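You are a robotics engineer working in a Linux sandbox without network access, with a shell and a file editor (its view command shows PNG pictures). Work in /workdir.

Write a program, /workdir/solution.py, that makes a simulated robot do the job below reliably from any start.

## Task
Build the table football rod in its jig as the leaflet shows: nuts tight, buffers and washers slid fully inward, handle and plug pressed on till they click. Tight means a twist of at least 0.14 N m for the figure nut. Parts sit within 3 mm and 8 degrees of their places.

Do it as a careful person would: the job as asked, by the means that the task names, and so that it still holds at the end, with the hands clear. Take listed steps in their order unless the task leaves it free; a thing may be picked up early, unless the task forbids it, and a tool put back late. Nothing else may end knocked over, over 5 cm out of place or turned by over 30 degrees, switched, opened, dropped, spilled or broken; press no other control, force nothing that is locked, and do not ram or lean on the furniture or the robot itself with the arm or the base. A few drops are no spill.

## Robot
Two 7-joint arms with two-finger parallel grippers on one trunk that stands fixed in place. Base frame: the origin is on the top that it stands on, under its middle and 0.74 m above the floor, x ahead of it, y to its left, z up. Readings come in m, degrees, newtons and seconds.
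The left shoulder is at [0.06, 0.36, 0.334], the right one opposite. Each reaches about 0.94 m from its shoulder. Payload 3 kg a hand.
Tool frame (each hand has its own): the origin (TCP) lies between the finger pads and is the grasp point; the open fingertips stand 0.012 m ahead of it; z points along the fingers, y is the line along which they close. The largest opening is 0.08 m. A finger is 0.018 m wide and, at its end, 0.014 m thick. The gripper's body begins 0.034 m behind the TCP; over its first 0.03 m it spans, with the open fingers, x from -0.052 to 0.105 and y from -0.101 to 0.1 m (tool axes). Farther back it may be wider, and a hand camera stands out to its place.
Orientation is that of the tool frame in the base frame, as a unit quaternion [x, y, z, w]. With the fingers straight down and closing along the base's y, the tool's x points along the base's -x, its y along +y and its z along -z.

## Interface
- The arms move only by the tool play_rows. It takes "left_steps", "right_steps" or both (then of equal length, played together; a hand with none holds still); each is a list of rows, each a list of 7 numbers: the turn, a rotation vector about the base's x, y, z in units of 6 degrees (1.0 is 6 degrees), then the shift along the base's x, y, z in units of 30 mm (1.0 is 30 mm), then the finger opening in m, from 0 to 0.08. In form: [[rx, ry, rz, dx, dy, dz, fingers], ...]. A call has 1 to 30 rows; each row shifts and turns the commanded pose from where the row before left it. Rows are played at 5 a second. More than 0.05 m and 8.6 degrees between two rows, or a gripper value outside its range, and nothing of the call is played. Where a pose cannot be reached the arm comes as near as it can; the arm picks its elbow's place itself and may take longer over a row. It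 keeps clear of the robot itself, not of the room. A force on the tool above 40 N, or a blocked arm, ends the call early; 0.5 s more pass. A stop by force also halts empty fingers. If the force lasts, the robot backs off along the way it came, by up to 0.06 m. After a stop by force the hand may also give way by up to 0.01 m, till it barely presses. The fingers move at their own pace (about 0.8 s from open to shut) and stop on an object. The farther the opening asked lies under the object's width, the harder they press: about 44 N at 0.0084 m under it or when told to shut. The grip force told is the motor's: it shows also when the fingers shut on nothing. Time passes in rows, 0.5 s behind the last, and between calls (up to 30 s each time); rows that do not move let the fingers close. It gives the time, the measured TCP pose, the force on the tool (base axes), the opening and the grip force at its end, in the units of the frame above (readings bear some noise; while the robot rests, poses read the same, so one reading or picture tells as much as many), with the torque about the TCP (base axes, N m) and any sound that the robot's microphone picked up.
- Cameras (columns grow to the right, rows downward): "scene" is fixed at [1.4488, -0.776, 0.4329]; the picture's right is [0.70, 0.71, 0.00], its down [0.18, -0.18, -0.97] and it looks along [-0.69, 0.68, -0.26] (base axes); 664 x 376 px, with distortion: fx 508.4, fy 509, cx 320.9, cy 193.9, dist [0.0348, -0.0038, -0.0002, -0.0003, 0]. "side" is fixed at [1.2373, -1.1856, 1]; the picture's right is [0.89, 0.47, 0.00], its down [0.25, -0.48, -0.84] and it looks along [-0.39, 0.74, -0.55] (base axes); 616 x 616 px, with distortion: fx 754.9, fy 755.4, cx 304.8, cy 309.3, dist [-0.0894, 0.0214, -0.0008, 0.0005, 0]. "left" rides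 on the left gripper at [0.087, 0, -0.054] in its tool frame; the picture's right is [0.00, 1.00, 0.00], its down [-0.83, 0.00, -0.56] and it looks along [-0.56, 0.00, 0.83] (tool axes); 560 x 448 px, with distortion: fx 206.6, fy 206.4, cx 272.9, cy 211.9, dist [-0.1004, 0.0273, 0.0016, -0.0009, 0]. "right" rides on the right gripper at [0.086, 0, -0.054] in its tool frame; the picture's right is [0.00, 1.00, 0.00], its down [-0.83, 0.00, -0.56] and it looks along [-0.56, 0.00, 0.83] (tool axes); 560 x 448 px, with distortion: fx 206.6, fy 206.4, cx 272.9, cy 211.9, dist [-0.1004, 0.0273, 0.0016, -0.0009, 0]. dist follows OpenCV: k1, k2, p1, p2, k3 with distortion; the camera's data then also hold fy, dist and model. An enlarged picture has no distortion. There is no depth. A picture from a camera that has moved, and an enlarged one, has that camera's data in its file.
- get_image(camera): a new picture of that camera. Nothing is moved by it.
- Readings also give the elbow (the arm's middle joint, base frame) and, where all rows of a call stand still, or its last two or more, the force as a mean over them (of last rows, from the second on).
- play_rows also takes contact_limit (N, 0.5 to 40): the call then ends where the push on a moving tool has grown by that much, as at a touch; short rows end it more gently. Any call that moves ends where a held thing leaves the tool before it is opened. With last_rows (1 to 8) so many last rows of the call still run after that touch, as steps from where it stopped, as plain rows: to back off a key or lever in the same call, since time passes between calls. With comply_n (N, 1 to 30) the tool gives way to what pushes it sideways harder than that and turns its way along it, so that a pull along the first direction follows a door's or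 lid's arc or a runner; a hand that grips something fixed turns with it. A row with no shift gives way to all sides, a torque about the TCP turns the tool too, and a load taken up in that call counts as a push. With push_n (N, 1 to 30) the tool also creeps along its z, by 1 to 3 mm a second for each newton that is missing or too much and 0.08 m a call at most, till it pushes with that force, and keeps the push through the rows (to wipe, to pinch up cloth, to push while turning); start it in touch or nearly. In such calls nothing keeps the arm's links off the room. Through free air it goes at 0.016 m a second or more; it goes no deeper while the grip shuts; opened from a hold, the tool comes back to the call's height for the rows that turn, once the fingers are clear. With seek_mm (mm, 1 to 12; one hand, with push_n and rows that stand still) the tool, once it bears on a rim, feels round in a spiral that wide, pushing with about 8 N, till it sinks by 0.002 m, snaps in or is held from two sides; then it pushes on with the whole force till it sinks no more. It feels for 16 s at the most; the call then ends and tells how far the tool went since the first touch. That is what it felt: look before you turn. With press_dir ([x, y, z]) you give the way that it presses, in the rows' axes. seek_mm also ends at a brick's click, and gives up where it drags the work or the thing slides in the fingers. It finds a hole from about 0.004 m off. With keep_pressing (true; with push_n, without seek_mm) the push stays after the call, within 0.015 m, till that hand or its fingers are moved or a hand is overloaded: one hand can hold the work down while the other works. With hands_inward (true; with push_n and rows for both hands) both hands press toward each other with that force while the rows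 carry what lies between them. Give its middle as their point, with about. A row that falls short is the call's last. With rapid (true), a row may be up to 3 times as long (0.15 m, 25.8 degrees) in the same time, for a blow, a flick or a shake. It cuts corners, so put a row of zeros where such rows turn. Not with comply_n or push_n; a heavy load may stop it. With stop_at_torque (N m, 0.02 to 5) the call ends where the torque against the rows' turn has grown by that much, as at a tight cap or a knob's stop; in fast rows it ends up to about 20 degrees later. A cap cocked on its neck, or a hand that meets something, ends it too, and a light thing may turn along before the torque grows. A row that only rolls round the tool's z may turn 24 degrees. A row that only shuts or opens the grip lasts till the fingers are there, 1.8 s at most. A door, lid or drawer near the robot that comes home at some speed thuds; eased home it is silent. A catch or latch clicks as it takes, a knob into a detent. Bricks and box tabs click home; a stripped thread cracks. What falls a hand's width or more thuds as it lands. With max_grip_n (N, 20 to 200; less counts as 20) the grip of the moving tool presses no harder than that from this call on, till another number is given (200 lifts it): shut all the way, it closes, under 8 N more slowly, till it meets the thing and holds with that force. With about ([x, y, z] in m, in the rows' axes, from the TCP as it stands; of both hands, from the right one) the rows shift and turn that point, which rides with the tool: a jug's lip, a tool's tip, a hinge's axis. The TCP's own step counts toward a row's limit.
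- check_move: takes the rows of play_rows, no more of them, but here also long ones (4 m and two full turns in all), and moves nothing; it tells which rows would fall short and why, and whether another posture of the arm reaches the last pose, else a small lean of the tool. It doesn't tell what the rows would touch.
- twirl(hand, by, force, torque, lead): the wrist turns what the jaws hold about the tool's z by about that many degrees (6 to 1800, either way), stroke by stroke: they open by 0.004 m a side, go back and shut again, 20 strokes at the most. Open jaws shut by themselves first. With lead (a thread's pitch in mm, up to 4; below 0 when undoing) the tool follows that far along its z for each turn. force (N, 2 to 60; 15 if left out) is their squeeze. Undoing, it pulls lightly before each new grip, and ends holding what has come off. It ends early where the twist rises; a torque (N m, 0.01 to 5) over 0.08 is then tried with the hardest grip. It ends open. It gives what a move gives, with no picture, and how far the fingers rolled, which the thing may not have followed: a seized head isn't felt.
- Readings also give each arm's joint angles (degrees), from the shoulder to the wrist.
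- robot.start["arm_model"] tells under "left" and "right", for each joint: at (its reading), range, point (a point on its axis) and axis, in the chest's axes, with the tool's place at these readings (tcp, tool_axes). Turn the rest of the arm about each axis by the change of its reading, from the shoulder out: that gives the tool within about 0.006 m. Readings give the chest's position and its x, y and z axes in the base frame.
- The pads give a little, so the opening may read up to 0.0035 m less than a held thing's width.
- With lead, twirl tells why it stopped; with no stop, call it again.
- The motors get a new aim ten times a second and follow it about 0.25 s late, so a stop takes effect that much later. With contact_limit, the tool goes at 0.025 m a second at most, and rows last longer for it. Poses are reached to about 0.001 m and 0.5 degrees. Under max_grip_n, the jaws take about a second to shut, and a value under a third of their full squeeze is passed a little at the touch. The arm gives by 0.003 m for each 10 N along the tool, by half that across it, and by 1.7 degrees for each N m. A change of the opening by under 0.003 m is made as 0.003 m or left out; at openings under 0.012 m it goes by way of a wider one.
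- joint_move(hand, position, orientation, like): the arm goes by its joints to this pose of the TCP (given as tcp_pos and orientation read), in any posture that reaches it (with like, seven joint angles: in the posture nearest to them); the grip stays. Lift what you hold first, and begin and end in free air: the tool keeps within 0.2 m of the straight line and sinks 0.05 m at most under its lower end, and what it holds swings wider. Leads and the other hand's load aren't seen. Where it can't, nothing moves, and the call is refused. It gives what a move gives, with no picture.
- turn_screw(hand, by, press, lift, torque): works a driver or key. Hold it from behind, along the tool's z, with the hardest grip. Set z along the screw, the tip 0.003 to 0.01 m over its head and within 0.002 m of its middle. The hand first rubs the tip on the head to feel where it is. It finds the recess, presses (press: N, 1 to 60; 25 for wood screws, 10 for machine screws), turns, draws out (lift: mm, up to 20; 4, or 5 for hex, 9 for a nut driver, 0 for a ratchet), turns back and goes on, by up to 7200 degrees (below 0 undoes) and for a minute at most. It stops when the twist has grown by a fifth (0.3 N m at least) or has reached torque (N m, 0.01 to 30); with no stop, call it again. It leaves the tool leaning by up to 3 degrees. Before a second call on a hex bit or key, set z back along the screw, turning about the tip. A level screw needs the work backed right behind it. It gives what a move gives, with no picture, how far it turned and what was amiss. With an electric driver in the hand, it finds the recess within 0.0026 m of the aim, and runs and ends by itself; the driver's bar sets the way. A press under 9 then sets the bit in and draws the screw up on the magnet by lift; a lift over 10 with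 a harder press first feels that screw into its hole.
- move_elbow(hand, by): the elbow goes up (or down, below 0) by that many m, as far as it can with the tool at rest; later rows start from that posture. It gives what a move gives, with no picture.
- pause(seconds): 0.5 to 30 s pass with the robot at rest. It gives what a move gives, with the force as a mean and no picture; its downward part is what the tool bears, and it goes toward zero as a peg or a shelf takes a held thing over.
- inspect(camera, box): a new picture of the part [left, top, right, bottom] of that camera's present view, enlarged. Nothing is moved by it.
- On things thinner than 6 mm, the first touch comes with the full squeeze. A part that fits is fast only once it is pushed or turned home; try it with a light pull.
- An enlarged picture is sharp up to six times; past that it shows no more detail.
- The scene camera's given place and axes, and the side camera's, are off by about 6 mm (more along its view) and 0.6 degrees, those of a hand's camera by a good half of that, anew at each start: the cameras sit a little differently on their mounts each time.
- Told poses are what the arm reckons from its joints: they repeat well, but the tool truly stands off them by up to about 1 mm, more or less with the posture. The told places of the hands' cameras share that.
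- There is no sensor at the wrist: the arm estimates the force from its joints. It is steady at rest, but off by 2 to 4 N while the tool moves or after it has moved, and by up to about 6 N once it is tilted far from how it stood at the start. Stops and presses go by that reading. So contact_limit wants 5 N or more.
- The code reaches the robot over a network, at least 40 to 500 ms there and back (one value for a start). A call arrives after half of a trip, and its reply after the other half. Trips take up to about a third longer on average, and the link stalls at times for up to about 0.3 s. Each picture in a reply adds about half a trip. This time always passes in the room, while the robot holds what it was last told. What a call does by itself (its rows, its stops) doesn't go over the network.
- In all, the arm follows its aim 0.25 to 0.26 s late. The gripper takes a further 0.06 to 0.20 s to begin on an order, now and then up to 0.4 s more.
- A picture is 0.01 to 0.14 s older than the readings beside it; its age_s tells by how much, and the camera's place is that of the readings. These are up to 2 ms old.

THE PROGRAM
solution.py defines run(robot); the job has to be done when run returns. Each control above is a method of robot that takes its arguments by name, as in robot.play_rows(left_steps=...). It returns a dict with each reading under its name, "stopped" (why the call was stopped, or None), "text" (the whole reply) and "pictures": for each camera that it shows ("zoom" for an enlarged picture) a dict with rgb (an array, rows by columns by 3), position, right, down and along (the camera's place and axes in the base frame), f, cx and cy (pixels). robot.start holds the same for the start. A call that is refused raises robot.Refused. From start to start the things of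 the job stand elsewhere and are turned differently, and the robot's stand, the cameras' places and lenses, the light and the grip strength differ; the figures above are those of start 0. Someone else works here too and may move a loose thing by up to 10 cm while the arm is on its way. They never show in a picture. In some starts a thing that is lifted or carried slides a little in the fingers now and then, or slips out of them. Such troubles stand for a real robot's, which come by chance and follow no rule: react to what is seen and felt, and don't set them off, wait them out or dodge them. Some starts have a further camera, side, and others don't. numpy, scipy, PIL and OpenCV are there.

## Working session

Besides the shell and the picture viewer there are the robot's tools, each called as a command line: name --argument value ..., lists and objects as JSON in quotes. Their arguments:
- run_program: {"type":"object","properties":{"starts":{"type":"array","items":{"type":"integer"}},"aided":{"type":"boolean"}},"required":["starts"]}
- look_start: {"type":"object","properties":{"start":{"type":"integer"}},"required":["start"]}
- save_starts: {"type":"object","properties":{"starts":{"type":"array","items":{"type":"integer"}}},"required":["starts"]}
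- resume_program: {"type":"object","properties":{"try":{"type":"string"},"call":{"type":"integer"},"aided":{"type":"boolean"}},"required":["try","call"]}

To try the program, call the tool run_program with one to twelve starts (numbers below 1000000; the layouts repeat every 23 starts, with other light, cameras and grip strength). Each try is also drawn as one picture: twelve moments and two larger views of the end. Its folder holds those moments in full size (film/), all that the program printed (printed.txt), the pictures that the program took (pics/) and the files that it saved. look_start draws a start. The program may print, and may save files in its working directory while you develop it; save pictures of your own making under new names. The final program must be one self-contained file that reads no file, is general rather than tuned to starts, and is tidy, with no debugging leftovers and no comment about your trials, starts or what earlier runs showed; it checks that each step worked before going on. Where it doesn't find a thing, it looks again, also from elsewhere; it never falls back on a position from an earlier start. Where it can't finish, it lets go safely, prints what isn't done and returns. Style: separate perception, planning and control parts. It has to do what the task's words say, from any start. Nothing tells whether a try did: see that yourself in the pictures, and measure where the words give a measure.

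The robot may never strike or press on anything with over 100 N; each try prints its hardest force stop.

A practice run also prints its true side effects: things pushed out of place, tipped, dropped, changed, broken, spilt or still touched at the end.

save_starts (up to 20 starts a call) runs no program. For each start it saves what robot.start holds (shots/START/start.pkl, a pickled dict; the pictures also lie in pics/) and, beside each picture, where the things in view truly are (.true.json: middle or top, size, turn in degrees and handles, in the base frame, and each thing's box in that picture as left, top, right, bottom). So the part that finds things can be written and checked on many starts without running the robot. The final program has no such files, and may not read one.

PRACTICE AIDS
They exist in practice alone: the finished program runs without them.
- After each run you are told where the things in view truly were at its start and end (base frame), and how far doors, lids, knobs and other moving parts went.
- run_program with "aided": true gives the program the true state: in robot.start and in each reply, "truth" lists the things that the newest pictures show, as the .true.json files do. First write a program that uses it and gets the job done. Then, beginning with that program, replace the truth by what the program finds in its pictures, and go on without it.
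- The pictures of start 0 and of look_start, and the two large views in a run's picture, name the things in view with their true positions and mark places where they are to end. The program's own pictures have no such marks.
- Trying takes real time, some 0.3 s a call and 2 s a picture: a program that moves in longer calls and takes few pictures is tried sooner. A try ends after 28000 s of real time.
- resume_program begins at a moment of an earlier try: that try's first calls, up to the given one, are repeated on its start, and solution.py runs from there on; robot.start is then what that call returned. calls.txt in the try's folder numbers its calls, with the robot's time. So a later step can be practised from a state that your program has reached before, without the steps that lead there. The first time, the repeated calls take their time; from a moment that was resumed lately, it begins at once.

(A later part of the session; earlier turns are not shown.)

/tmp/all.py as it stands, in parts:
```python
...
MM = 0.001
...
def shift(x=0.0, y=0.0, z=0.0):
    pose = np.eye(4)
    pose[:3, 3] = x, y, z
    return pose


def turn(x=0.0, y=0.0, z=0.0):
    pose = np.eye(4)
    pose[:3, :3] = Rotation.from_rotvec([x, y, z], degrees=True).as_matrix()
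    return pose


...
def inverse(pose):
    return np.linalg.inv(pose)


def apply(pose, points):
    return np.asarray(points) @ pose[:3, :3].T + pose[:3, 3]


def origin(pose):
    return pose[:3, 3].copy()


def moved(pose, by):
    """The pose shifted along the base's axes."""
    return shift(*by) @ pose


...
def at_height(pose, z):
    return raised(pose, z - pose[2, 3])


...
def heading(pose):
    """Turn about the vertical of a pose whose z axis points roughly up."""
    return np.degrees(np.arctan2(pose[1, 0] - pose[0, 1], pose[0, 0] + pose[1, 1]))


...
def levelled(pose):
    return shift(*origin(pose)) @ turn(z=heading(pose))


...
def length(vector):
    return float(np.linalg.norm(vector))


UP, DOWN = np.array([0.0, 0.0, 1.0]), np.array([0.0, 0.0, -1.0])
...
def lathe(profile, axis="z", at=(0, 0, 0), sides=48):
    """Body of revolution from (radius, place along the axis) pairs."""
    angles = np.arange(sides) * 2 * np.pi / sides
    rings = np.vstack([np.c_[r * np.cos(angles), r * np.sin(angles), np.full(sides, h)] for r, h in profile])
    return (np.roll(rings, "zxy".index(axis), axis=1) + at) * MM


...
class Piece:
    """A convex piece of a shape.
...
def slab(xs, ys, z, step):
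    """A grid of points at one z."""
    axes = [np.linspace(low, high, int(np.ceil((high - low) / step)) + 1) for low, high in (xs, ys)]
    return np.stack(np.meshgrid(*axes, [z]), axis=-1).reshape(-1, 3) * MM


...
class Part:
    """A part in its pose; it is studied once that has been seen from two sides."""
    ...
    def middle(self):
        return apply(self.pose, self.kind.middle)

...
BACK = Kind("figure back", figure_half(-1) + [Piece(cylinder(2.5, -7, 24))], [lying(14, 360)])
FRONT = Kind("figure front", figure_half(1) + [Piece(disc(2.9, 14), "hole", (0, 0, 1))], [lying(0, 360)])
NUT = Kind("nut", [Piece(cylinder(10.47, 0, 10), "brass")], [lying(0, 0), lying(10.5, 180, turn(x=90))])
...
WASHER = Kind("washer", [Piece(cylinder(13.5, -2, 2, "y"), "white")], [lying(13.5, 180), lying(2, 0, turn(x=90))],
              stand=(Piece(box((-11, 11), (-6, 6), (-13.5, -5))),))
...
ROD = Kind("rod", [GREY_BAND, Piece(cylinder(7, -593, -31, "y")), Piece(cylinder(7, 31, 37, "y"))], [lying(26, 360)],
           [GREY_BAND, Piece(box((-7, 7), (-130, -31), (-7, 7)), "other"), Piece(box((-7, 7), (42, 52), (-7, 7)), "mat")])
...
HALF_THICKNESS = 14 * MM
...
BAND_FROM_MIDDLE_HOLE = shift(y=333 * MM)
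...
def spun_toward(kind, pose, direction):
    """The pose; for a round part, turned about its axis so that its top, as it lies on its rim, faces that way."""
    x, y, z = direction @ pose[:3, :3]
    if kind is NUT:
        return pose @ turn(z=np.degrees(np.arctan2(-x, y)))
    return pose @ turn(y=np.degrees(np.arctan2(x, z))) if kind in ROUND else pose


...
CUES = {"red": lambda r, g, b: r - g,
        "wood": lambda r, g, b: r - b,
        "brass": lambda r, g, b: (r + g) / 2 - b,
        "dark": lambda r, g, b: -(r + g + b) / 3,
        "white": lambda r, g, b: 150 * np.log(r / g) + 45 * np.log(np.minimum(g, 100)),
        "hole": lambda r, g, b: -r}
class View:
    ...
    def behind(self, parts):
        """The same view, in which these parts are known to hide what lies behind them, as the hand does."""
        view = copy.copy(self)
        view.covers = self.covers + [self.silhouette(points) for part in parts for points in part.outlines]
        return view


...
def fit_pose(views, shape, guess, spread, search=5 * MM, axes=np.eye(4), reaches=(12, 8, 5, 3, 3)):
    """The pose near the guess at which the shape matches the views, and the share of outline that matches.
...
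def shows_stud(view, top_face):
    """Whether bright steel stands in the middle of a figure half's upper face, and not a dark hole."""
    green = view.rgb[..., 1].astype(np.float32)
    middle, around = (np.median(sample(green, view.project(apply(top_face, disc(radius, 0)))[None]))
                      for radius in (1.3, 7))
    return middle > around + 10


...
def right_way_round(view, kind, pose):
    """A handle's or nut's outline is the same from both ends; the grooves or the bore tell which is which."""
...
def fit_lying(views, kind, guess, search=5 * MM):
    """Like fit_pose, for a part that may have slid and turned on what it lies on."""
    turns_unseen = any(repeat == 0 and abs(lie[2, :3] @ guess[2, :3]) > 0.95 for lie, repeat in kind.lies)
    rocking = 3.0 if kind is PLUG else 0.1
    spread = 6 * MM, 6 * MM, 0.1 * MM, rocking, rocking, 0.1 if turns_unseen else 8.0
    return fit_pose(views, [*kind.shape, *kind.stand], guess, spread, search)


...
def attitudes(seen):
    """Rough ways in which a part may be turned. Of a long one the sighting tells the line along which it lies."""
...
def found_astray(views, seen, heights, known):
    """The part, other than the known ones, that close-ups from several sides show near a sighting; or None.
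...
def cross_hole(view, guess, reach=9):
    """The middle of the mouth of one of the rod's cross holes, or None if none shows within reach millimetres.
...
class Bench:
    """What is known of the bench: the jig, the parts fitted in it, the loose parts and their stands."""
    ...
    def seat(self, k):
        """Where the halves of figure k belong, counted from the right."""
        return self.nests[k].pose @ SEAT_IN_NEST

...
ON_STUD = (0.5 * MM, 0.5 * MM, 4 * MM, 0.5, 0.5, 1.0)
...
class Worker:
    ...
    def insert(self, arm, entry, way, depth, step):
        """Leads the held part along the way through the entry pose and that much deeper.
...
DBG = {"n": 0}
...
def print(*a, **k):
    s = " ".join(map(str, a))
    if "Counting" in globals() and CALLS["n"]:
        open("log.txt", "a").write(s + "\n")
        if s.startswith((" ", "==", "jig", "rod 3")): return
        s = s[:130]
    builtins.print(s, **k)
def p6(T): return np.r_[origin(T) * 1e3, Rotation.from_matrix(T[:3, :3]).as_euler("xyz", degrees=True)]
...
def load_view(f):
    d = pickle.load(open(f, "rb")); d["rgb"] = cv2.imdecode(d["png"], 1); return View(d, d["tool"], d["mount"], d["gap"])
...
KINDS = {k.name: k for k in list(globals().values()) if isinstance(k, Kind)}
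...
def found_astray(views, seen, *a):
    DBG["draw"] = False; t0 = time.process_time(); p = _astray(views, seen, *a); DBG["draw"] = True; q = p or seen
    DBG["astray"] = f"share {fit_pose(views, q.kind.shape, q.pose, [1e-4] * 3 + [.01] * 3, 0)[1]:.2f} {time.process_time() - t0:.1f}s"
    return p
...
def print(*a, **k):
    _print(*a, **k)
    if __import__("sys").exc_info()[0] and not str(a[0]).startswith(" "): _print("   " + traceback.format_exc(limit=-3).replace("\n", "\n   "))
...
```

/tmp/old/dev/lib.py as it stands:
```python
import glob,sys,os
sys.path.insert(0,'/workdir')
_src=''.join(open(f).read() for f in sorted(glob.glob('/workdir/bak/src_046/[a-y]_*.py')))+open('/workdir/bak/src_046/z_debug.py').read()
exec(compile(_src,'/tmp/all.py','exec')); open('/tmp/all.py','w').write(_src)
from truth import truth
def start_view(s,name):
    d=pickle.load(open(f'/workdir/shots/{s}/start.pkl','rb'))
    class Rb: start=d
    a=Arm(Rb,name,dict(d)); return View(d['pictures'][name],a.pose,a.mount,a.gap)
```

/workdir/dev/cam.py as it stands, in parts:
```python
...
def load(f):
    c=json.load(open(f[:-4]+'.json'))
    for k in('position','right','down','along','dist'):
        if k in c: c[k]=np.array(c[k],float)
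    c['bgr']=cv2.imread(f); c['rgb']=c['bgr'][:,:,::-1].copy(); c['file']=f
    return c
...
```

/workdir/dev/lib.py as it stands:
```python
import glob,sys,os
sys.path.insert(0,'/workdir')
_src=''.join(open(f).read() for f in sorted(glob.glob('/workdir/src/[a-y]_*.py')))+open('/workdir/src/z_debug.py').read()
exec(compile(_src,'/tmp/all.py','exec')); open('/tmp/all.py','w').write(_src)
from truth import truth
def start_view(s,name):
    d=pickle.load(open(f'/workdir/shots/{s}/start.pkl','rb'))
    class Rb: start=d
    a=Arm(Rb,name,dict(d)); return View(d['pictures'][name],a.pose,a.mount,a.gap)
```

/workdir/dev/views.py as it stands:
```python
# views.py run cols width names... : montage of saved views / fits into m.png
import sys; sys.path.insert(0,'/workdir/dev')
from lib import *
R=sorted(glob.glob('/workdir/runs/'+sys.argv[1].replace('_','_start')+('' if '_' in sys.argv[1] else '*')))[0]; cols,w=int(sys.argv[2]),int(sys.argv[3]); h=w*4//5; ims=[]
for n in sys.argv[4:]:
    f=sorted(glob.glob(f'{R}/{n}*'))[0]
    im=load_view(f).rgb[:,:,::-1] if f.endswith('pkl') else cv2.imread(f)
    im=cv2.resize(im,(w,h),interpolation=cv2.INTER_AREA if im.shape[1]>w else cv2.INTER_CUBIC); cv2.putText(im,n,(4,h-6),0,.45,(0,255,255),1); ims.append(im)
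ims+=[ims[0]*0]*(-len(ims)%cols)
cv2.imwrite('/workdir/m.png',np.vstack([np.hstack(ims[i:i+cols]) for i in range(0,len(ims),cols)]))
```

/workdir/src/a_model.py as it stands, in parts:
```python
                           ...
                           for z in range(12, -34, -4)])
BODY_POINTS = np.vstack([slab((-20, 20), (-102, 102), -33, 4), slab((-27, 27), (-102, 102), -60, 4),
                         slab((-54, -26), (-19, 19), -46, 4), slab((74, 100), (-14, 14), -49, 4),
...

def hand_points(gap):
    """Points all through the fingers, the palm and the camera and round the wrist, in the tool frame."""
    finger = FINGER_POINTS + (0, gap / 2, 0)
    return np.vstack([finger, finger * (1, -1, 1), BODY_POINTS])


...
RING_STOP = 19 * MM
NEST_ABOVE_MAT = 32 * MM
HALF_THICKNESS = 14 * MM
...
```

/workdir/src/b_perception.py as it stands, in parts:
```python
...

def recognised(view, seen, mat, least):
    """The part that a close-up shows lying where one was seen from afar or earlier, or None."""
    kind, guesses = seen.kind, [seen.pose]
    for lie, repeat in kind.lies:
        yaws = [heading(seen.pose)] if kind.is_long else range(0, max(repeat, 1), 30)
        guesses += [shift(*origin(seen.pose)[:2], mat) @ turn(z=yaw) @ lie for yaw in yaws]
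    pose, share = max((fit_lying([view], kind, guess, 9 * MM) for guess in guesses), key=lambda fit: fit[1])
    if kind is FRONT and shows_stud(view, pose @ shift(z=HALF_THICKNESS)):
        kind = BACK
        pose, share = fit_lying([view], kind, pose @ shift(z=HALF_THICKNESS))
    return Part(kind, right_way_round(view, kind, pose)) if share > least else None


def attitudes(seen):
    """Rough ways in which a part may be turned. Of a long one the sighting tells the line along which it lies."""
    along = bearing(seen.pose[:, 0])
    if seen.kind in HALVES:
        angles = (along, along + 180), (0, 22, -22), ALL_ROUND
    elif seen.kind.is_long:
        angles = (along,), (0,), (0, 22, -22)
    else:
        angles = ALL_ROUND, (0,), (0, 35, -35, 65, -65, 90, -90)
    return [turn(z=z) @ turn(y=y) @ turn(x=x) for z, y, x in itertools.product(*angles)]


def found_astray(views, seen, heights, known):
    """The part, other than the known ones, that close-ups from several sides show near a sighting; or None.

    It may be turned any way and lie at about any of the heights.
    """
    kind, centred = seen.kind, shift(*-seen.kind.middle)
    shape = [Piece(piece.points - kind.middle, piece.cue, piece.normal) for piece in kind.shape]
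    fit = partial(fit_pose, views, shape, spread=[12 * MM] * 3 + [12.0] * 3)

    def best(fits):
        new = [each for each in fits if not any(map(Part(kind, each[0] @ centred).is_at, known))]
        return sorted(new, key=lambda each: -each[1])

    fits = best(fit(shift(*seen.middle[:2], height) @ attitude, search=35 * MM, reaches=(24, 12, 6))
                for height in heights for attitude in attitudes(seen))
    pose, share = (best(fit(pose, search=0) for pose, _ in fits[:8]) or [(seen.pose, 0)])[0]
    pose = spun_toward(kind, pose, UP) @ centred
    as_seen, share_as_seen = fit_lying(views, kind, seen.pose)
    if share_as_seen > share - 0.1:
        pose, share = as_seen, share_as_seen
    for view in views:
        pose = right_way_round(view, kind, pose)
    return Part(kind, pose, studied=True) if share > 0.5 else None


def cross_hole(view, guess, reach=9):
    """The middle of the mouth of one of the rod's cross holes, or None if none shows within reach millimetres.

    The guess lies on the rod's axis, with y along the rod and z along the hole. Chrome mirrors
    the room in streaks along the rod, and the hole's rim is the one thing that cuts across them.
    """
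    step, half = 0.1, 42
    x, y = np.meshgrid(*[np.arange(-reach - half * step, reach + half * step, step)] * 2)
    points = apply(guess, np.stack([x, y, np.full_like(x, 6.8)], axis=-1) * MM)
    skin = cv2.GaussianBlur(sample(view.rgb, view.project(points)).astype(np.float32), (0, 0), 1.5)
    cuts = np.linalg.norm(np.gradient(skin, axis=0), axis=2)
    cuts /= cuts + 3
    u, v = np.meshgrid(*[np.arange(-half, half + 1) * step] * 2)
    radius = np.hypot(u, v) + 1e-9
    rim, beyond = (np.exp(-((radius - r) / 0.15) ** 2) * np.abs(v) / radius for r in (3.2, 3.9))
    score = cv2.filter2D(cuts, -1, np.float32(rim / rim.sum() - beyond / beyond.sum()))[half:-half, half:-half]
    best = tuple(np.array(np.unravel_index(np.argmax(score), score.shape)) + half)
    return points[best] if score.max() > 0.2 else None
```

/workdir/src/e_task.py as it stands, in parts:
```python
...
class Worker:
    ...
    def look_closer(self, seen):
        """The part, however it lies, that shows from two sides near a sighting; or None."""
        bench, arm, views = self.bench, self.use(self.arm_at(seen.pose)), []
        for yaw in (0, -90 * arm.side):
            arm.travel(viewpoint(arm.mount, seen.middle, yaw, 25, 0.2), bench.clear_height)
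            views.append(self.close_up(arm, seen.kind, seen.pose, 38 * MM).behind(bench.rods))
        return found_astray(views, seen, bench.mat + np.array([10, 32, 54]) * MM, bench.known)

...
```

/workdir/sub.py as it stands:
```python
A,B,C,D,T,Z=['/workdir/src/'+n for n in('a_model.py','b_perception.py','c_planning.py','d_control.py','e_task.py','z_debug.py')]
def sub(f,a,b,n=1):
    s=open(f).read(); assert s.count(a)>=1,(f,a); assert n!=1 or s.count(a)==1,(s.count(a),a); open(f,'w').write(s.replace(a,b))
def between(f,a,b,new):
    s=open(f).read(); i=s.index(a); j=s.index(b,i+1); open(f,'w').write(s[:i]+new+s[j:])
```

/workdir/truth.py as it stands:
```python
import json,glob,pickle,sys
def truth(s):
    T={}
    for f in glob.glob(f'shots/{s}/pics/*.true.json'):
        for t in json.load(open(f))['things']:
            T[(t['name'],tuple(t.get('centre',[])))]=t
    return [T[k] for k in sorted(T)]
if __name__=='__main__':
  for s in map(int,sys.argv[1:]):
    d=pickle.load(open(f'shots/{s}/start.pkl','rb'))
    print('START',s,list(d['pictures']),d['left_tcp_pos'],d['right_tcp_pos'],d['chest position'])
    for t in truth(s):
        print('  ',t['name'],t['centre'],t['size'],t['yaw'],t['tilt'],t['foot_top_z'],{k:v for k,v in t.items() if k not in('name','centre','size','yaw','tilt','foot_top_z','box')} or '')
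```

```bash
cd /workdir/dev && cat > b1.py <<'EOF'
# brass cue evaluation
from lib import *
import re
DBG['draw']=False
cases=[]
for R in sorted(glob.glob('/workdir/runs/03[78]_*')):
    L=open(R+'/log.txt').read().split('\n'); heads=[i for i,l in enumerate(L) if l.startswith('==')]
    jig=[l for l in L if l.startswith('jig')]
    if not jig: continue
    jz=float(re.findall(r'-?\d+\.\d*',jig[0])[2])
    for a,b in zip(heads,heads[1:]):
        if 'nut' not in L[a]: continue
        v0,v1=(int(re.search(r' v(\d+)',L[i]).group(1)) for i in (a,b))
        M=[l for l in L[a+1:b] if l.startswith(('   measure','   load'))]
        if len(M)!=v1-v0: continue
        for k,l in enumerate(M):
            nums=lambda s: np.array(re.findall(r'-?\d+\.\d*',s),float)
            n=nums(l); T=shift(*n[:3]*MM); T[:3,:3]=Rotation.from_euler('xyz',n[3:6],degrees=True).as_matrix()
            f=glob.glob(f'{R}/v{v0+1+k:03d}_*')[0]
            if l.startswith('   load'): cases.append(('held',f,T,0))
            elif 'measure nut' in l and 'tight' not in L[a]: cases.append(('mat',f,T,0))
            elif 'measure nut' in l: cases.append(('tight' if k>=len(M)-2 else 'stud',f,T,jz))
pickle.dump(cases,open('nutcases.pkl','wb'))
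builtins.print(len(cases))
EOF
python3 b1.py; cat > b2.py <<'EOF'
from lib import *
DBG['draw']=False
cases=pickle.load(open('nutcases.pkl','rb')); V={f:load_view(f) for _,f,_,_ in cases}
cues={'old':CUES['brass']}
exec(open(sys.argv[1]).read())
for name,c in cues.items():
    CUES['brass']=c; res={}
    rng=np.random.default_rng(0)
    for kind,f,T,jz in cases:
        v=V[f]; v._cues={}
        if kind=='mat':
            p,s=fit_lying([v],NUT,moved(T,(*rng.normal(0,.002,2),0)),8*MM); d=(origin(p)-(.66,round((T[1,3]-.01)/.05)*.05+.01,T[2,3]))*1e3
        elif kind=='held':
            g=v.tool@shift(z=.0145)@turn(x=180); p,s=fit_pose([v],NUT.shape,g,(1.5*MM,.3*MM,.7*MM,.7,2,.7),5*MM,v.tool); d=origin(inverse(v.tool)@p)*1e3-(0,0,14.3)
        else:
            g=moved(T,(*rng.normal(0,.0003,2),rng.normal(0,.001))); p,s=fit_pose([v],NUT.shape,levelled(g),ON_STUD); d=(origin(p)-origin(T))*1e3
            if kind=='tight': d[2]=p[2,3]*1e3-jz-28
        res.setdefault(kind,[]).append(np.r_[s,d])
    builtins.print(name)
    for k,r in res.items():
        r=np.array(r); builtins.print(f'  {k:6s}{len(r)} share min/10%/med',np.percentile(r[:,0],[0,10,50]),'mean',r[:,1:].mean(0),'sd',r[:,1:].std(0),'zrange',r[:,3].min().round(2),r[:,3].max().round(2))
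EOF
cat > /tmp/c1.py <<'EOF'
cues['log8']=lambda r,g,b:80*np.log(g/b)
cues['log20']=lambda r,g,b:100*np.log((g+12)/(b+12))
cues['sat']=lambda r,g,b:150*np.minimum(np.log((g+4)/(b+4)),.6)
cues['tanh']=lambda r,g,b:100*np.tanh(1.3*np.log((g+4)/(b+4)))
EOF
python3 b2.py /tmp/c1.py
```

```text
Traceback (most recent call last):
  File "/workdir/dev/b1.py", line 7, in <module>
    L=open(R+'/log.txt').read().split('\n'); heads=[i for i,l in enumerate(L) if l.startswith('==')]
      ~~~~^^^^^^^^^^^^^^
FileNotFoundError: [Errno 2] No such file or directory: '/workdir/runs/037_start25/log.txt'
Traceback (most recent call last):
  File "/workdir/dev/b2.py", line 3, in <module>
    cases=pickle.load(open('nutcases.pkl','rb')); V={f:load_view(f) for _,f,_,_ in cases}
                      ~~~~^^^^^^^^^^^^^^^^^^^^^
FileNotFoundError: [Errno 2] No such file or directory: 'nutcases.pkl'
```

```bash
cd /workdir/dev && sed -i "s#03\[78\]_\*#038_*#" b1.py && python3 b1.py && python3 b2.py /tmp/c1.py
```

```text
277
old
  mat   33 share min/10%/med [0.79 0.86 0.93] mean [ 0.02 -0.08  0.  ] sd [0.38 0.65 0.02] zrange -0.05 0.03
  held  78 share min/10%/med [0.72 0.75 0.99] mean [0.21 0.06 0.04] sd [0.24 0.12 0.26] zrange -0.7 0.75
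  stud  100 share min/10%/med [0.68 0.74 0.89] mean [-0.   -0.02  0.03] sd [0.03 0.14 0.11] zrange -0.2 0.58
  tight 66 share min/10%/med [0.8  0.86 0.89] mean [-0.02 -0.01 -0.23] sd [0.08 0.09 0.31] zrange -0.67 0.49
log8
  mat   33 share min/10%/med [0.49 0.89 0.94] mean [ 0.02 -0.08 -0.01] sd [0.38 0.64 0.02] zrange -0.05 0.03
  held  78 share min/10%/med [0.47 0.69 0.9 ] mean [0.22 0.05 0.03] sd [0.3  0.12 0.26] zrange -0.63 0.71
  stud  100 share min/10%/med [0.46 0.57 0.8 ] mean [-0.02  0.07  0.04] sd [0.06 0.26 0.19] zrange -0.39 0.57
  tight 66 share min/10%/med [0.63 0.69 0.77] mean [-0.06  0.03 -0.29] sd [0.18 0.21 0.35] zrange -0.96 0.57
log20
  mat   33 share min/10%/med [0.52 0.89 0.94] mean [ 0.02 -0.07 -0.01] sd [0.38 0.65 0.02] zrange -0.05 0.03
  held  78 share min/10%/med [0.55 0.73 0.93] mean [0.2  0.05 0.04] sd [0.28 0.12 0.26] zrange -0.61 0.75
  stud  100 share min/10%/med [0.5  0.6  0.84] mean [-0.03  0.    0.03] sd [0.05 0.23 0.18] zrange -0.39 0.69
  tight 66 share min/10%/med [0.69 0.74 0.83] mean [-0.02  0.01 -0.32] sd [0.1  0.12 0.32] zrange -0.9 0.49
sat
  mat   33 share min/10%/med [0.74 0.92 0.94] mean [ 0.01 -0.08  0.01] sd [0.38 0.65 0.02] zrange -0.05 0.04
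  held  78 share min/10%/med [0.6  0.73 0.94] mean [ 0.35  0.06 -0.05] sd [0.28 0.13 0.24] zrange -0.76 0.64
  stud  100 share min/10%/med [0.45 0.56 0.78] mean [-0.01 -0.02  0.1 ] sd [0.08 0.32 0.19] zrange -0.85 0.52
  tight 66 share min/10%/med [0.55 0.65 0.77] mean [-0.05  0.02 -0.2 ] sd [0.17 0.19 0.32] zrange -0.76 0.61
tanh
  mat   33 share min/10%/med [0.73 0.88 0.94] mean [ 0.01 -0.07  0.01] sd [0.38 0.65 0.02] zrange -0.06 0.04
  held  78 share min/10%/med [0.6  0.73 0.94] mean [ 0.33  0.06 -0.05] sd [0.28 0.12 0.25] zrange -0.76 0.65
  stud  100 share min/10%/med [0.45 0.59 0.82] mean [-0.02 -0.03  0.11] sd [0.07 0.3  0.17] zrange -0.29 0.64
  tight 66 share min/10%/med [0.7  0.77 0.84] mean [-0.04  0.07 -0.2 ] sd [0.14 0.19 0.33] zrange -0.81 0.61
```

```bash
cd /workdir && ls -t dev | head -40 | tr '\n' ' '; grep -l "found_astray" dev/*.py; grep -c "   closer" runs/0[345]*/log.txt | grep -v ":0" | cut -d/ -f2,3 | sed 's/_start/_/; s#/log.txt##' | tr '\n' ' '
```

```text
nutcases.pkl b1.py b2.py t_.py nutloop.py p1.py p2.py p3.py face_t3.py face_t2.py face_t.py faces.pkl face_c.py inject3.py sight_t.py astray_t.py slips.py inject2.py rodslip.py rs.sh after.py lg.sh inject.py prof.py drop.py views.py w2.py t13.py main.py t12.py t11.py w.py t10.py t9.py t8.py t7.py t6.py t5.py t4.py t3.py dev/astray_t.py
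041_111:3 041_118:8 041_119:1 041_120:70 041_122:7 042_115:1 043_121:4 044_114:3 044_119:2 044_120:77 044_123:2 044_124:4 044_125:1 044_126:34 044_127:1 044_128:2 044_129:3 045_131:1 045_135:1 045_136:1 046_137:31 046_138:3 046_139:49 046_140:52 046_141:54 046_142:36 046_143:2 046_144:8 047_145:14 047_146:19 047_147:7 047_148:12 047_149:2 047_150:4 047_151:1 047_152:12 047_153:8 047_154:21 047_155:130 047_156:31 048_146:3 049_146:10 050_146:20 051_146:10 
```

```bash
cd /workdir && cat dev/astray_t.py; cat runs/04[4-9]*/log.txt runs/05*/log.txt | grep "   closer" | awk '{k=$2; if($2=="figure")k=$3; n[k]++; if($0~/-> None/)m[k]++} END{for(k in n)print k,n[k],m[k]}'
```

```text
import sys,re; sys.path.insert(0,'/workdir/dev')
from lib import *
from multiprocessing import Pool
os.chdir('/tmp')
jig=shift(.456,-.005,.0412); b=Bench(jig)
def case(c):
    s,l,nb,nf=c
    m=re.match(r'\s+closer (.*?) \[(.*?)\] -> (.*) share.* v(\d+)',l); v=int(m[4]); p=np.array(m[2].split(),float)
    T=shift(*p[:3]*MM); T[:3,:3]=Rotation.from_euler('xyz',p[3:],degrees=True).as_matrix()
    views=[load_view(glob.glob(f'/workdir/runs/046_start{s}/v{k:03d}_*')[0]) for k in (v-1,v)]
    known=[Part(BACK,b.seat(k)) for k in range(nb)]+[Part(FRONT,b.seat(k)) for k in range(nf)]
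    DBG['f']=s*1000+v
    r=found_astray(views,Part(KINDS[m[1]],T),b.mat+np.array([10,32,54])*MM,known)
    return f"{s} v{v} {m[1][-5:]} {p[[0,1,5]].round()} was {' '.join(m[3].split())[:40]} now {r and p6(r.pose).round()} {DBG['astray']}"
C=[]
for s in (137,138,139,140,141,143,144):
    nb=nf=n=0
    for l in open(f'/workdir/runs/046_start{s}/log.txt'):
        m=re.match(r'== figure (back|front) (\d)',l)
        if m: nb,nf=(int(m[2])-1,0) if m[1]=='back' else (3,int(m[2])-1)
        if l.startswith('   closer figure') and n<int(sys.argv[1]): C.append((s,l,nb,nf)); n+=1
with Pool(2) as P:
    for r in P.imap(case,C): builtins.print(r)
front 95 59
nut 224 167
buffer 35 33
washer 131 111
back 172 136
handle 14 
```

```bash
cd /workdir && cat > /tmp/e3.py <<'EOF'
import sys; sys.path.insert(0,'/workdir')
from sub import *
between(B,'def recognised(','def attitudes(','''def best_lie(views, seen, levels, search):
    """Of the seen pose and the part's lies on these levels, the one that fits best; and its share."""
    guesses = [seen.pose]
    for level, (lie, repeat) in itertools.product(levels, seen.kind.lies):
        yaws = [heading(seen.pose)] if seen.kind.is_long else range(0, max(repeat, 1), 30)
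        guesses += [shift(*origin(seen.pose)[:2], level) @ turn(z=yaw) @ lie for yaw in yaws]
    return max((fit_lying(views, seen.kind, guess, search) for guess in guesses), key=lambda fit: fit[1])


def recognised(view, seen, mat, least):
    """The part that a close-up shows lying where one was seen from afar or earlier, or None."""
    kind, (pose, share) = seen.kind, best_lie([view], seen, [mat], 9 * MM)
    if kind is FRONT and shows_stud(view, pose @ shift(z=HALF_THICKNESS)):
        kind = BACK
        pose, share = fit_lying([view], kind, pose @ shift(z=HALF_THICKNESS))
    return Part(kind, right_way_round(view, kind, pose)) if share > least else None


''')
between(B,'def found_astray(','def cross_hole(','''def found_astray(views, seen, mat, known):
    """The part, other than the known ones, that close-ups from several sides show near a sighting; or None.

    It may lie on the mat or the plate, or be turned any way on top of other things.
    """
    kind, centred = seen.kind, shift(*-seen.kind.middle)
    shape = [Piece(piece.points - kind.middle, piece.cue, piece.normal) for piece in kind.shape]

    def fit(guess, **how):
        pose, share = fit_pose(views, shape, guess @ inverse(centred), [12 * MM] * 3 + [12.0] * 3, **how)
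        return spun_toward(kind, pose, UP) @ centred, share

    def likeliest(fits):
        return sorted([(pose, share) for pose, share in fits if apply(pose, kind.points)[:, 2].min() > mat - 6 * MM
                       and not any(map(Part(kind, pose).is_at, known))], key=lambda each: -each[1])

    rough = likeliest(fit(shift(*seen.middle[:2], mat + height * MM) @ attitude @ centred, search=35 * MM,
                          reaches=(24, 12, 6)) for height in (10, 32, 54) for attitude in attitudes(seen))
    lying_pose, lying_share = best_lie(views, seen, [mat, mat + PLATE_THICKNESS], 30 * MM)
    fits = likeliest([(lying_pose, lying_share + 0.1 * (lying_share > 0.5))]
                     + [fit(pose, search=0) for pose, _ in rough[:8]])
    if not fits or fits[0][1] < 0.5:
        return None
    pose = fits[0][0]
    for view in views:
        pose = right_way_round(view, kind, pose)
    return Part(kind, pose, studied=True)


''')
sub(A,'NEST_ABOVE_MAT = 32 * MM','NEST_ABOVE_MAT, PLATE_THICKNESS = 32 * MM, 12.2 * MM')
sub(T,'found_astray(views, seen, bench.mat + np.array([10, 32, 54]) * MM, bench.known)','found_astray(views, seen, bench.mat, bench.known)')
between(A,'BODY_POINTS = ','def hand_points','''BODY_POINTS = np.vstack([slab((-x, x), (-102, 102), z, 4) for x, z in ((20, -33), (25, -46), (27, -60), (31, -75), (31, -90))]
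                        + [slab((-54, -26), (-19, 19), -46, 4), slab((74, 100), (-14, 14), -49, 4),
                           slab((74, 114), (-14, 14), -68, 4), lathe([(145, -207)], sides=120)])


''')
EOF
python3 /tmp/e3.py; cd dev; cat > astray2.py <<'EOF'
import sys,re; sys.path.insert(0,'/workdir/dev')
from lib import *
from multiprocessing import Pool
os.chdir('/tmp')
def case(c):
    R,l,nb,nf,rod,jig=c; b=Bench(jig)
    m=re.match(r'\s+closer (.*?) \[(.*?)\] -> (.*) share (\S+).* v(\d+)',l); v=int(m[5]); p=np.array(m[2].split(),float)
    T=shift(*p[:3]*MM); T[:3,:3]=Rotation.from_euler('xyz',p[3:],degrees=True).as_matrix()
    rods=[Part(ROD,b.seat(1)@BAND_FROM_MIDDLE_HOLE)]*rod
    views=[load_view(glob.glob(f'{R}/v{k:03d}_*')[0]).behind(rods) for k in (v-1,v)]
    known=[Part(BACK,b.seat(k)) for k in range(nb)]+[Part(FRONT,b.seat(k)) for k in range(nf)]
    DBG['f']=int(R[-3:])*1000+v
    r=found_astray(views,Part(KINDS[m[1]],T),b.mat,known)
    old=np.array(m[3].strip('[]').split(),float) if m[3]!='None' else None
    same=(r is None and old is None) or (r is not None and old is not None and length(p6(r.pose)[:3]-old[:3])<2.5)
    return same,f"{R[14:17]}_{R[-3:]} v{v} {m[1][-5:]} was {old if old is None else old.round()} {m[4]} now {r and p6(r.pose).round()} {DBG['astray']}"
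C=[]
for R in sorted(glob.glob('/workdir/runs/04[4-9]_*')+glob.glob('/workdir/runs/05[01]_*')):
    if not os.path.exists(R+'/log.txt'): continue
    L=open(R+'/log.txt').read().split('\n'); J=[l for l in L if l.startswith('jig')]
    if not J: continue
    n=np.array(re.findall(r'-?\d+\.\d*',J[0]),float); jig=shift(*n[:3]*MM)@turn(z=n[5])
    nb=nf=rod=0; cnt={}
    if int(R[14:17])>=48: nb=nf=3; rod=1
    for l in L:
        m=re.match(r'== figure (back|front) (\d)',l)
        if m: nb,nf=(int(m[2])-1,0) if m[1]=='back' else (3,int(m[2])-1); rod=int(m[1]=='front')
        if l.startswith('== nut 1'): nb=nf=3; rod=1
        if l.startswith('   closer'):
            key=(l.split('[')[0],'None' in l); cnt[key]=cnt.get(key,0)+1
            if cnt[key]<=(1 if key[1] else 3)+9*(R[14:17]=='051'): C.append((R,l,nb,nf,rod,jig))
builtins.print(len(C)); sys.stdout.flush(); k=0
with Pool(2) as P:
    for same,r in P.imap(case,C):
        k+=same
        if not same: builtins.print(' '.join(r.split())); sys.stdout.flush()
builtins.print('same',k)
EOF
time OMP_NUM_THREADS=1 python3 astray2.py
```

```text
171
044_119 v52 front was None 0.02 now [ 497. 300. 9. 0. -0. -163.] share 1.00 11.9s
044_120 v216 asher was [578. 375. 23. 0. 0. -0.] 0.33 now None share 0.04 9.1s
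044_126 v308 asher was [579. 375. 23. 0. 0. -0.] 0.26 now None share 0.00 9.0s
046_137 v116 front was None 0.19 now [595. 146. 23. 180. 0. 127.] share 0.91 13.3s
046_137 v139 front was [594. 146. 15. 14. -3. 126.] 0.55 now [595. 146. 23. 180. 0. 127.] share 0.93 13.3s
046_137 v142 front was [594. 146. 15. 14. -3. 126.] 0.53 now [595. 146. 23. 180. 0. 127.] share 0.89 13.1s
046_137 v145 front was [594. 146. 15. 14. -3. 126.] 0.54 now [595. 146. 23. 180. 0. 127.] share 0.89 13.0s
046_137 v316 asher was [ 579. -315. 23. -0. -0. 0.] 0.29 now None share 0.00 9.0s
046_138 v77 back was None 0.01 now [533. -52. 34. 91. 11. 11.] share 0.99 11.8s
046_139 v139 front was None 0.04 now [ 463. -137. 61. 1. 5. -2.] share 0.89 11.9s
046_139 v158 asher was [578. 375. 23. 0. 0. -0.] 0.30 now None share 0.03 8.0s
046_139 v436 asher was [579. 375. 23. 0. 0. -0.] 0.22 now None share 0.06 8.1s
046_140 v115 back was None 0.01 now [523. -40. 35. 124. 13. 1.] share 0.97 10.2s
046_141 v436 asher was [579. 375. 23. 0. -0. 0.] 0.27 now None share 0.01 8.3s
046_144 v143 asher was [ 579. -315. 23. -0. 0. -0.] 0.38 now None share 0.03 8.7s
047_145 v324 nut was None 0.00 now [510. -47. 21. -0. -0. 0.] share 0.93 7.9s
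047_145 v328 nut was [508. -49. 25. 33. 11. 120.] 0.40 now [510. -47. 21. -0. 0. 0.] share 0.92 7.4s
047_146 v211 nut was None 0.00 now [430. -77. 30. 180. -0. -0.] share 0.91 7.3s
047_146 v219 nut was [429. -75. 23. 25. 11. 4.] 0.58 now [ 430. -77. 30. -180. -0. -0.] share 0.89 6.7s
047_146 v246 nut was [430. -77. 21. -2. 1. 93.] 0.89 now [ 430. -77. 30. -180. -0. -0.] share 0.89 6.5s
047_148 v202 front was [427. 156. 57. -5. -8. 32.] 0.94 now [424. 159. 66. 134. -4. 30.] share 0.62 11.6s
047_148 v226 nut was None 0.00 now [484. -66. 22. -0. -0. -0.] share 0.88 7.5s
Still running in the background as job /tmp/bash_jobs.1000/b42e1da76dfa (pid 10652).
```

```bash
cd /workdir; tail -n +24 /tmp/bash_jobs.1000/b42e1da76dfa/stdout; grep -B8 -A4 "closer figure front.* v202 " runs/047_start148/log.txt | cut -c1-200; python3 dev/views.py 047_148 3 450 v201 v202; cp /tmp/fit148203.jpg m1.png 2>/dev/null
```

```text
047_152 v177 nut was None 0.00 now [433. -80. 31. 180. 0. 0.] share 0.88 7.1s
047_152 v185 nut was [433. -80. 21. -2. -1. 46.] 0.75 now [433. -80. 31. 180. -0. 0.] share 0.75 6.4s
047_152 v205 nut was [407. -77. 20. -1. -1. 11.] 0.91 now [407. -77. 31. 180. -0. 0.] share 0.87 7.6s
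047_154 v185 nut was None 0.02 now [524. -47. 22. -0. -0. 0.] share 0.92 5.6s
047_155 v167 nut was None 0.07 now [461. -80. 21. 0. -0. -0.] share 0.78 4.5s
047_155 v262 nut was [486. -55. 26. -32. -7. -49.] 0.43 now [461. -80. 21. 0. -0. 0.] share 0.78 4.6s
047_155 v273 nut was [486. -55. 25. 32. -0. 138.] 0.47 now [487. -53. 21. -0. 0. 0.] share 0.90 4.6s
047_155 v541 asher was [579. 376. 23. 0. 0. -0.] 0.46 now None share 0.05 5.7s
047_156 v215 nut was None 0.00 now [520. -50. 21. -0. -0. 0.] share 0.92 5.4s
047_156 v219 nut was [518. -52. 25. 33. -8. 146.] 0.36 now [520. -50. 21. -0. 0. -0.] share 0.93 5.6s
047_156 v245 nut was [519. -50. 21. 1. -0. 128.] 0.92 now [521. -46. 24. 57. 0. -27.] share 0.75 5.3s
047_156 v276 nut was [483. -59. 24. 55. -4. -17.] 0.61 now [482. -62. 21. -0. 0. 0.] share 0.92 4.7s
048_146 v208 nut was [395. -80. 19. 90. 0. -81.] 0.69 now [385. -81. 19. 90. -0. 99.] share 0.66 5.5s
049_146 v206 nut was None 0.00 now [430. -77. 30. 180. -0. -0.] share 0.86 5.4s
050_146 v246 nut was None 0.00 now [448. -85. 31. -90. 0. 104.] share 0.54 5.4s
051_146 v206 nut was [431. -73. 23. 49. 0. -7.] 0.62 now [430. -77. 30. 180. -0. -0.] share 0.91 5.8s
051_146 v222 nut was None 0.01 now [430. -77. 30. 180. -0. -0.] share 0.89 5.6s
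051_146 v226 nut was None 0.06 now [430. -77. 30. 180. -0. -0.] share 0.84 5.4s
051_146 v228 nut was [446. 142. 4. 71. 0. 90.] 0.50 now None share 0.00 4.9s
same 130
   <run_path>.Trouble: DROP at [407. 153. 111.]
   
  candidate figure front [394.51 130.15] -> None 0.03 fit 149
  candidate plug [394.46 126.58] -> None 0.06 fit 150
  candidate plug [418.34 154.45] -> None 0.05 fit 151
  candidate plug [470.1  174.36] -> None 0.02 fit 152
  candidate washer [ 578.71 -314.25] -> None 0.61 fit 154
   closer figure front [ 396.54  130.15    9.43    0.      0.   -127.5 ] -> None share 0.03 9.7s v200 fit158
   closer figure front [ 465.6   168.74    9.43    0.      0.   -165.  ] -> [426.82 155.61  56.85  -5.45  -8.39  32.2 ] share 0.94 9.3s v202 fit159
jig [455.96  -4.77  41.43   0.     0.     0.05]
  handle 650.9,430.0,-0; plug 596.0,79.8,4; nut 660.3,110.1,0; buffer 581.3,445.0,-0; washer 578.8,375.0,-1; buffer 651.8,-314.0,-0; nut 660.8,61.5,1; nut 660.7,11.4,-1; washer 579.1,-314.2,0;  front 
   confirm figure front [426.94 155.76  56.84  -5.45  -8.39  32.22] True share 0.93 fit160
   feel left at [425.3 156.6  71.1] short [ 0.22 -0.27 -0.01] F [ 0.  -0.1 -0.3] 
```

View /workdir/m.png

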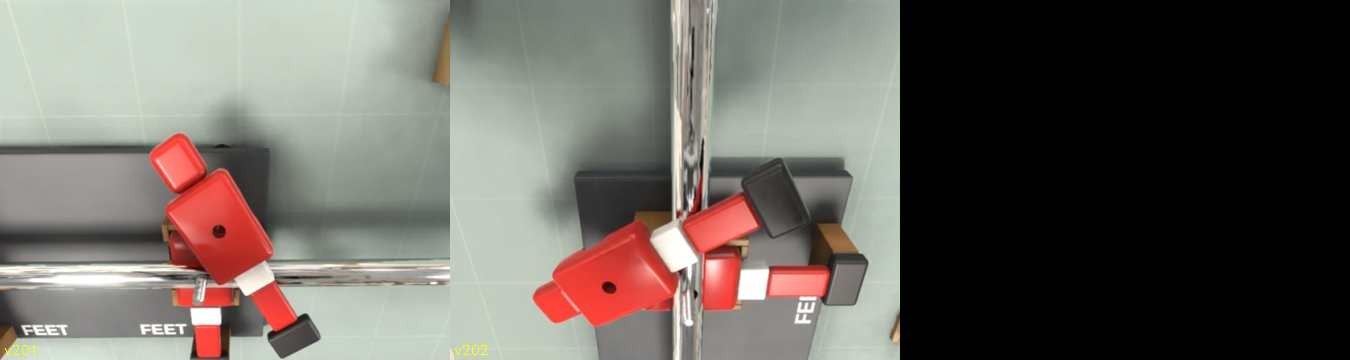

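```bash
cd /workdir && cat > /tmp/e4.py <<'EOF'
import sys; sys.path.insert(0,'/workdir')
from sub import *
sub(B,'''    guesses = [seen.pose]
    for level,''','''    fits = [fit_lying(views, seen.kind, seen.pose, 9 * MM)]
    for level,''')
sub(B,'''        guesses += [shift(*origin(seen.pose)[:2], level) @ turn(z=yaw) @ lie for yaw in yaws]
    return max((fit_lying(views, seen.kind, guess, search) for guess in guesses), key=lambda fit: fit[1])
''','''        fits += [fit_lying(views, seen.kind, at_height(shift(*origin(seen.pose)), level) @ turn(z=yaw) @ lie, search)
                 for yaw in yaws]
    return max(fits, key=lambda fit: fit[1])
''')
EOF
python3 /tmp/e4.py; cd dev; sed -i "s/^builtins.print(len(C))/if len(sys.argv)>1: C=[c for c in C if re.search(sys.argv[1],c[0]+c[1])]\nbuiltins.print(len(C))/" astray2.py; time OMP_NUM_THREADS=1 python3 astray2.py 'closer washer.*-> \[|148.*v202|156.* v245'
```

```text
21
046_139 v158 asher was [578. 375. 23. 0. 0. -0.] 0.30 now None share 0.03 7.0s
046_139 v436 asher was [579. 375. 23. 0. 0. -0.] 0.22 now None share 0.06 6.6s
047_148 v202 front was [427. 156. 57. -5. -8. 32.] 0.94 now [424. 159. 66. 134. -4. 30.] share 0.62 9.3s
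047_155 v541 asher was [579. 376. 23. 0. 0. -0.] 0.46 now None share 0.05 6.3s
047_156 v245 nut was [519. -50. 21. 1. -0. 128.] 0.92 now [521. -46. 24. 57. 0. -27.] share 0.75 5.5s
same 16
real	1m11.254s
user	2m17.419s
sys	0m3.123s
```

```bash
cd /workdir/dev; grep "closer washer.* v158 \|closer washer.* v436 " ../runs/046_start139/log.txt | cut -c1-220; grep "closer.* v245 " ../runs/047_start156/log.txt | cut -c1-220; cat > t_.py <<'EOF'
from lib import *
os.chdir('/tmp'); DBG['f']=0
R='/workdir/runs/046_start139'
vs=[load_view(glob.glob(f'{R}/v{k:03d}_*')[0]) for k in (157,158)]
for s in (3,5,9):
    p,sh=fit_lying(vs,WASHER,shift(.578,.375,.0227),s*MM); builtins.print(s,p6(p),DBG['share'])
R='/workdir/runs/047_start156'
vs=[load_view(glob.glob(f'{R}/v{k:03d}_*')[0]) for k in (244,245)]
for s in (5,15,30):
    p,sh=fit_lying(vs,NUT,shift(.519,-.05,.0212),s*MM); builtins.print(s,p6(p),DBG['share'])
cv2.imwrite('/workdir/m.png',np.vstack([cv2.imread(f'fit00{k}.jpg') for k in (2,6)]))
EOF
python3 t_.py
```

```text
   closer washer [577.94 374.    22.57   0.     0.     0.  ] -> [578.47 374.78  22.57   0.     0.    -0.28] share 0.30 2.0s v158 fit120
   closer washer [577.94 374.01  22.57   0.     0.     0.  ] -> [578.64 374.57  22.57   0.     0.    -0.16] share 0.22 1.8s v436 fit353
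   closer nut [478.14 -68.3   33.97   0.    -0.16  -0.16] -> [519.44 -49.69  21.41   0.92  -0.27 127.52] share 0.92 6.1s v245 fit189
3 [578.45 374.82  22.69   0.     0.    -0.33] [np.float64(0.9), np.float64(0.8235294117647058)]
5 [578.45 374.82  22.69   0.     0.    -0.32] [np.float64(0.85), np.float64(0.8235294117647058)]
9 [578.76 381.77  22.7   -0.    -0.     1.11] [np.float64(0.0), np.float64(0.3235294117647059)]
5 [519.6 -49.6  21.2   0.    0.    0. ] [np.float64(0.9333333333333333), np.float64(0.921875)]
15 [519.6 -49.6  21.2   0.    0.    0. ] [np.float64(0.9333333333333333), np.float64(0.921875)]
30 [519.6  -49.61  21.2    0.     0.     0.  ] [np.float64(0.9333333333333333), np.float64(0.921875)]
```

View /workdir/m.png

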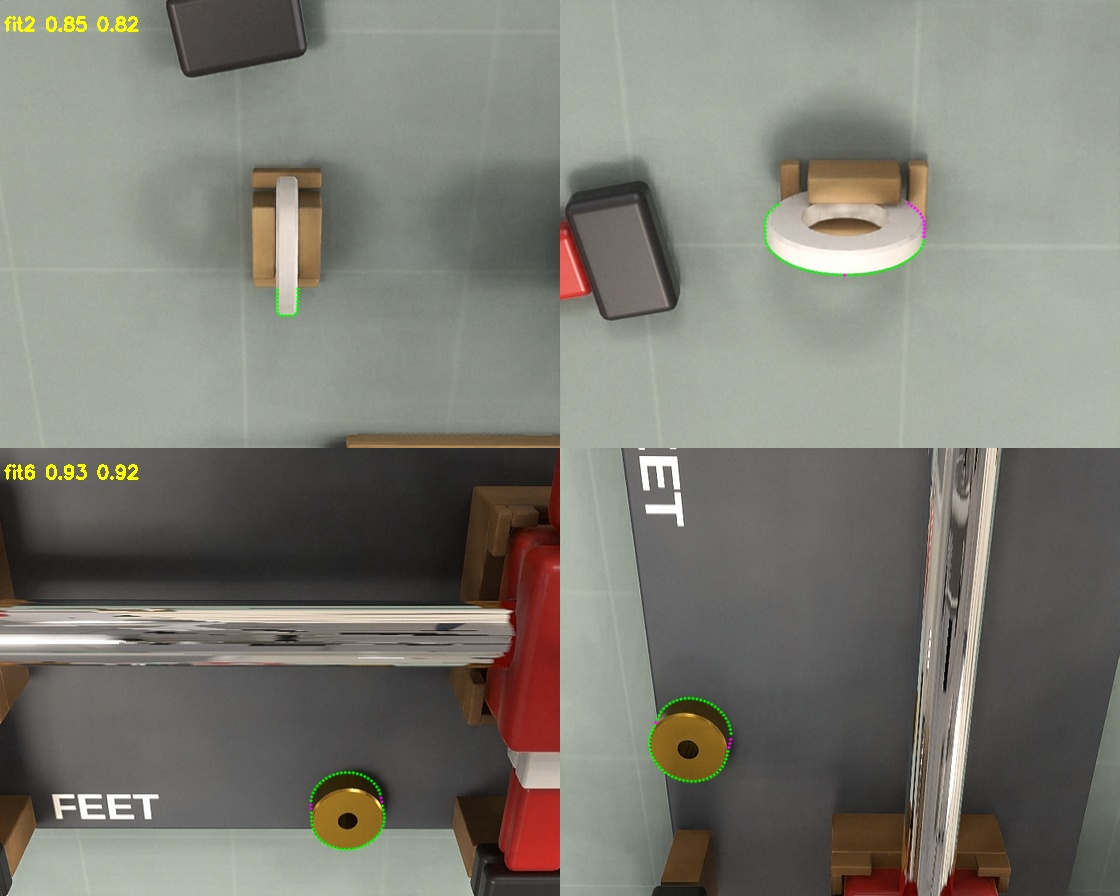

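```bash
cd /workdir && cat > /tmp/e5.py <<'EOF'
import sys; sys.path.insert(0,'/workdir')
from sub import *
between(B,'def best_lie(','    if kind is FRONT and shows_stud','''def lying_fits(views, seen, level, search):
    """The pose and share of each way in which a part can lie on that level, near where it was seen."""
    spot = at_height(shift(*origin(seen.pose)), level)
    return [fit_lying(views, seen.kind, spot @ turn(z=yaw) @ lie, search) for lie, repeat in seen.kind.lies
            for yaw in ([heading(seen.pose)] if seen.kind.is_long else range(0, max(repeat, 1), 30))]


def recognised(view, seen, mat, least):
    """The part that a close-up shows lying where one was seen from afar or earlier, or None."""
    kind = seen.kind
    pose, share = max(fit_lying([view], kind, seen.pose), *lying_fits([view], seen, mat, 9 * MM), key=lambda fit: fit[1])
''')
between(B,'    lying_pose, lying_share = best_lie','    if not fits or fits','''    free = likeliest(fit(pose, search=0) for pose, _ in rough[:8])
    plain = [fit_lying(views, kind, seen.pose)]
    for start, level in itertools.product([seen.pose, *(pose for pose, _ in free[:1])], (mat, mat + PLATE_THICKNESS)):
        plain += lying_fits(views, Part(kind, start), level, 30 * MM)
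    fits = likeliest(free + [(pose, share + 0.1) for pose, share in plain if share > 0.5])
''')
EOF
python3 /tmp/e5.py; sed -n '/^def found_astray/,/^def cross_hole/p' src/b_perception.py; cd dev;  time OMP_NUM_THREADS=1 python3 astray2.py 'closer (washer|nut|handle|buffer|figure back).*-> \[' | grep -v " nut .* now \[.*-\?180\. "
```

```text
def found_astray(views, seen, mat, known):
    """The part, other than the known ones, that close-ups from several sides show near a sighting; or None.

    It may lie on the mat or the plate, or be turned any way on top of other things.
    """
    kind, centred = seen.kind, shift(*-seen.kind.middle)
    shape = [Piece(piece.points - kind.middle, piece.cue, piece.normal) for piece in kind.shape]

    def fit(guess, **how):
        pose, share = fit_pose(views, shape, guess @ inverse(centred), [12 * MM] * 3 + [12.0] * 3, **how)
        return spun_toward(kind, pose, UP) @ centred, share

    def likeliest(fits):
        return sorted([(pose, share) for pose, share in fits if apply(pose, kind.points)[:, 2].min() > mat - 6 * MM
                       and not any(map(Part(kind, pose).is_at, known))], key=lambda each: -each[1])

    rough = likeliest(fit(shift(*seen.middle[:2], mat + height * MM) @ attitude @ centred, search=35 * MM,
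                          reaches=(24, 12, 6)) for height in (10, 32, 54) for attitude in attitudes(seen))
    free = likeliest(fit(pose, search=0) for pose, _ in rough[:8])
    plain = [fit_lying(views, kind, seen.pose)]
    for start, level in itertools.product([seen.pose, *(pose for pose, _ in free[:1])], (mat, mat + PLATE_THICKNESS)):
        plain += lying_fits(views, Part(kind, start), level, 30 * MM)
    fits = likeliest(free + [(pose, share + 0.1) for pose, share in plain if share > 0.5])
    if not fits or fits[0][1] < 0.5:
        return None
    pose = fits[0][0]
    for view in views:
        pose = right_way_round(view, kind, pose)
    return Part(kind, pose, studied=True)


def cross_hole(view, guess, reach=9):
102
047_145 v328 nut was [508. -49. 25. 33. 11. 120.] 0.40 now [510. -47. 21. -0. 0. 0.] share 0.92 6.2s
047_155 v262 nut was [486. -55. 26. -32. -7. -49.] 0.43 now [488. -53. 21. -0. -0. 0.] share 0.92 5.0s
047_155 v273 nut was [486. -55. 25. 32. -0. 138.] 0.47 now [487. -53. 21. -0. 0. 0.] share 0.90 5.1s
047_156 v219 nut was [518. -52. 25. 33. -8. 146.] 0.36 now [520. -50. 21. -0. 0. -0.] share 0.93 5.7s
047_156 v276 nut was [483. -59. 24. 55. -4. -17.] 0.61 now [482. -62. 21. -0. 0. 0.] share 0.92 4.9s
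048_146 v208 nut was [395. -80. 19. 90. 0. -81.] 0.69 now [385. -81. 19. 90. -0. 100.] share 0.67 5.5s
051_146 v228 nut was [446. 142. 4. 71. 0. 90.] 0.50 now None share 0.00 5.2s
same 90
real	5m28.939s
user	10m44.356s
sys	0m3.880s
```

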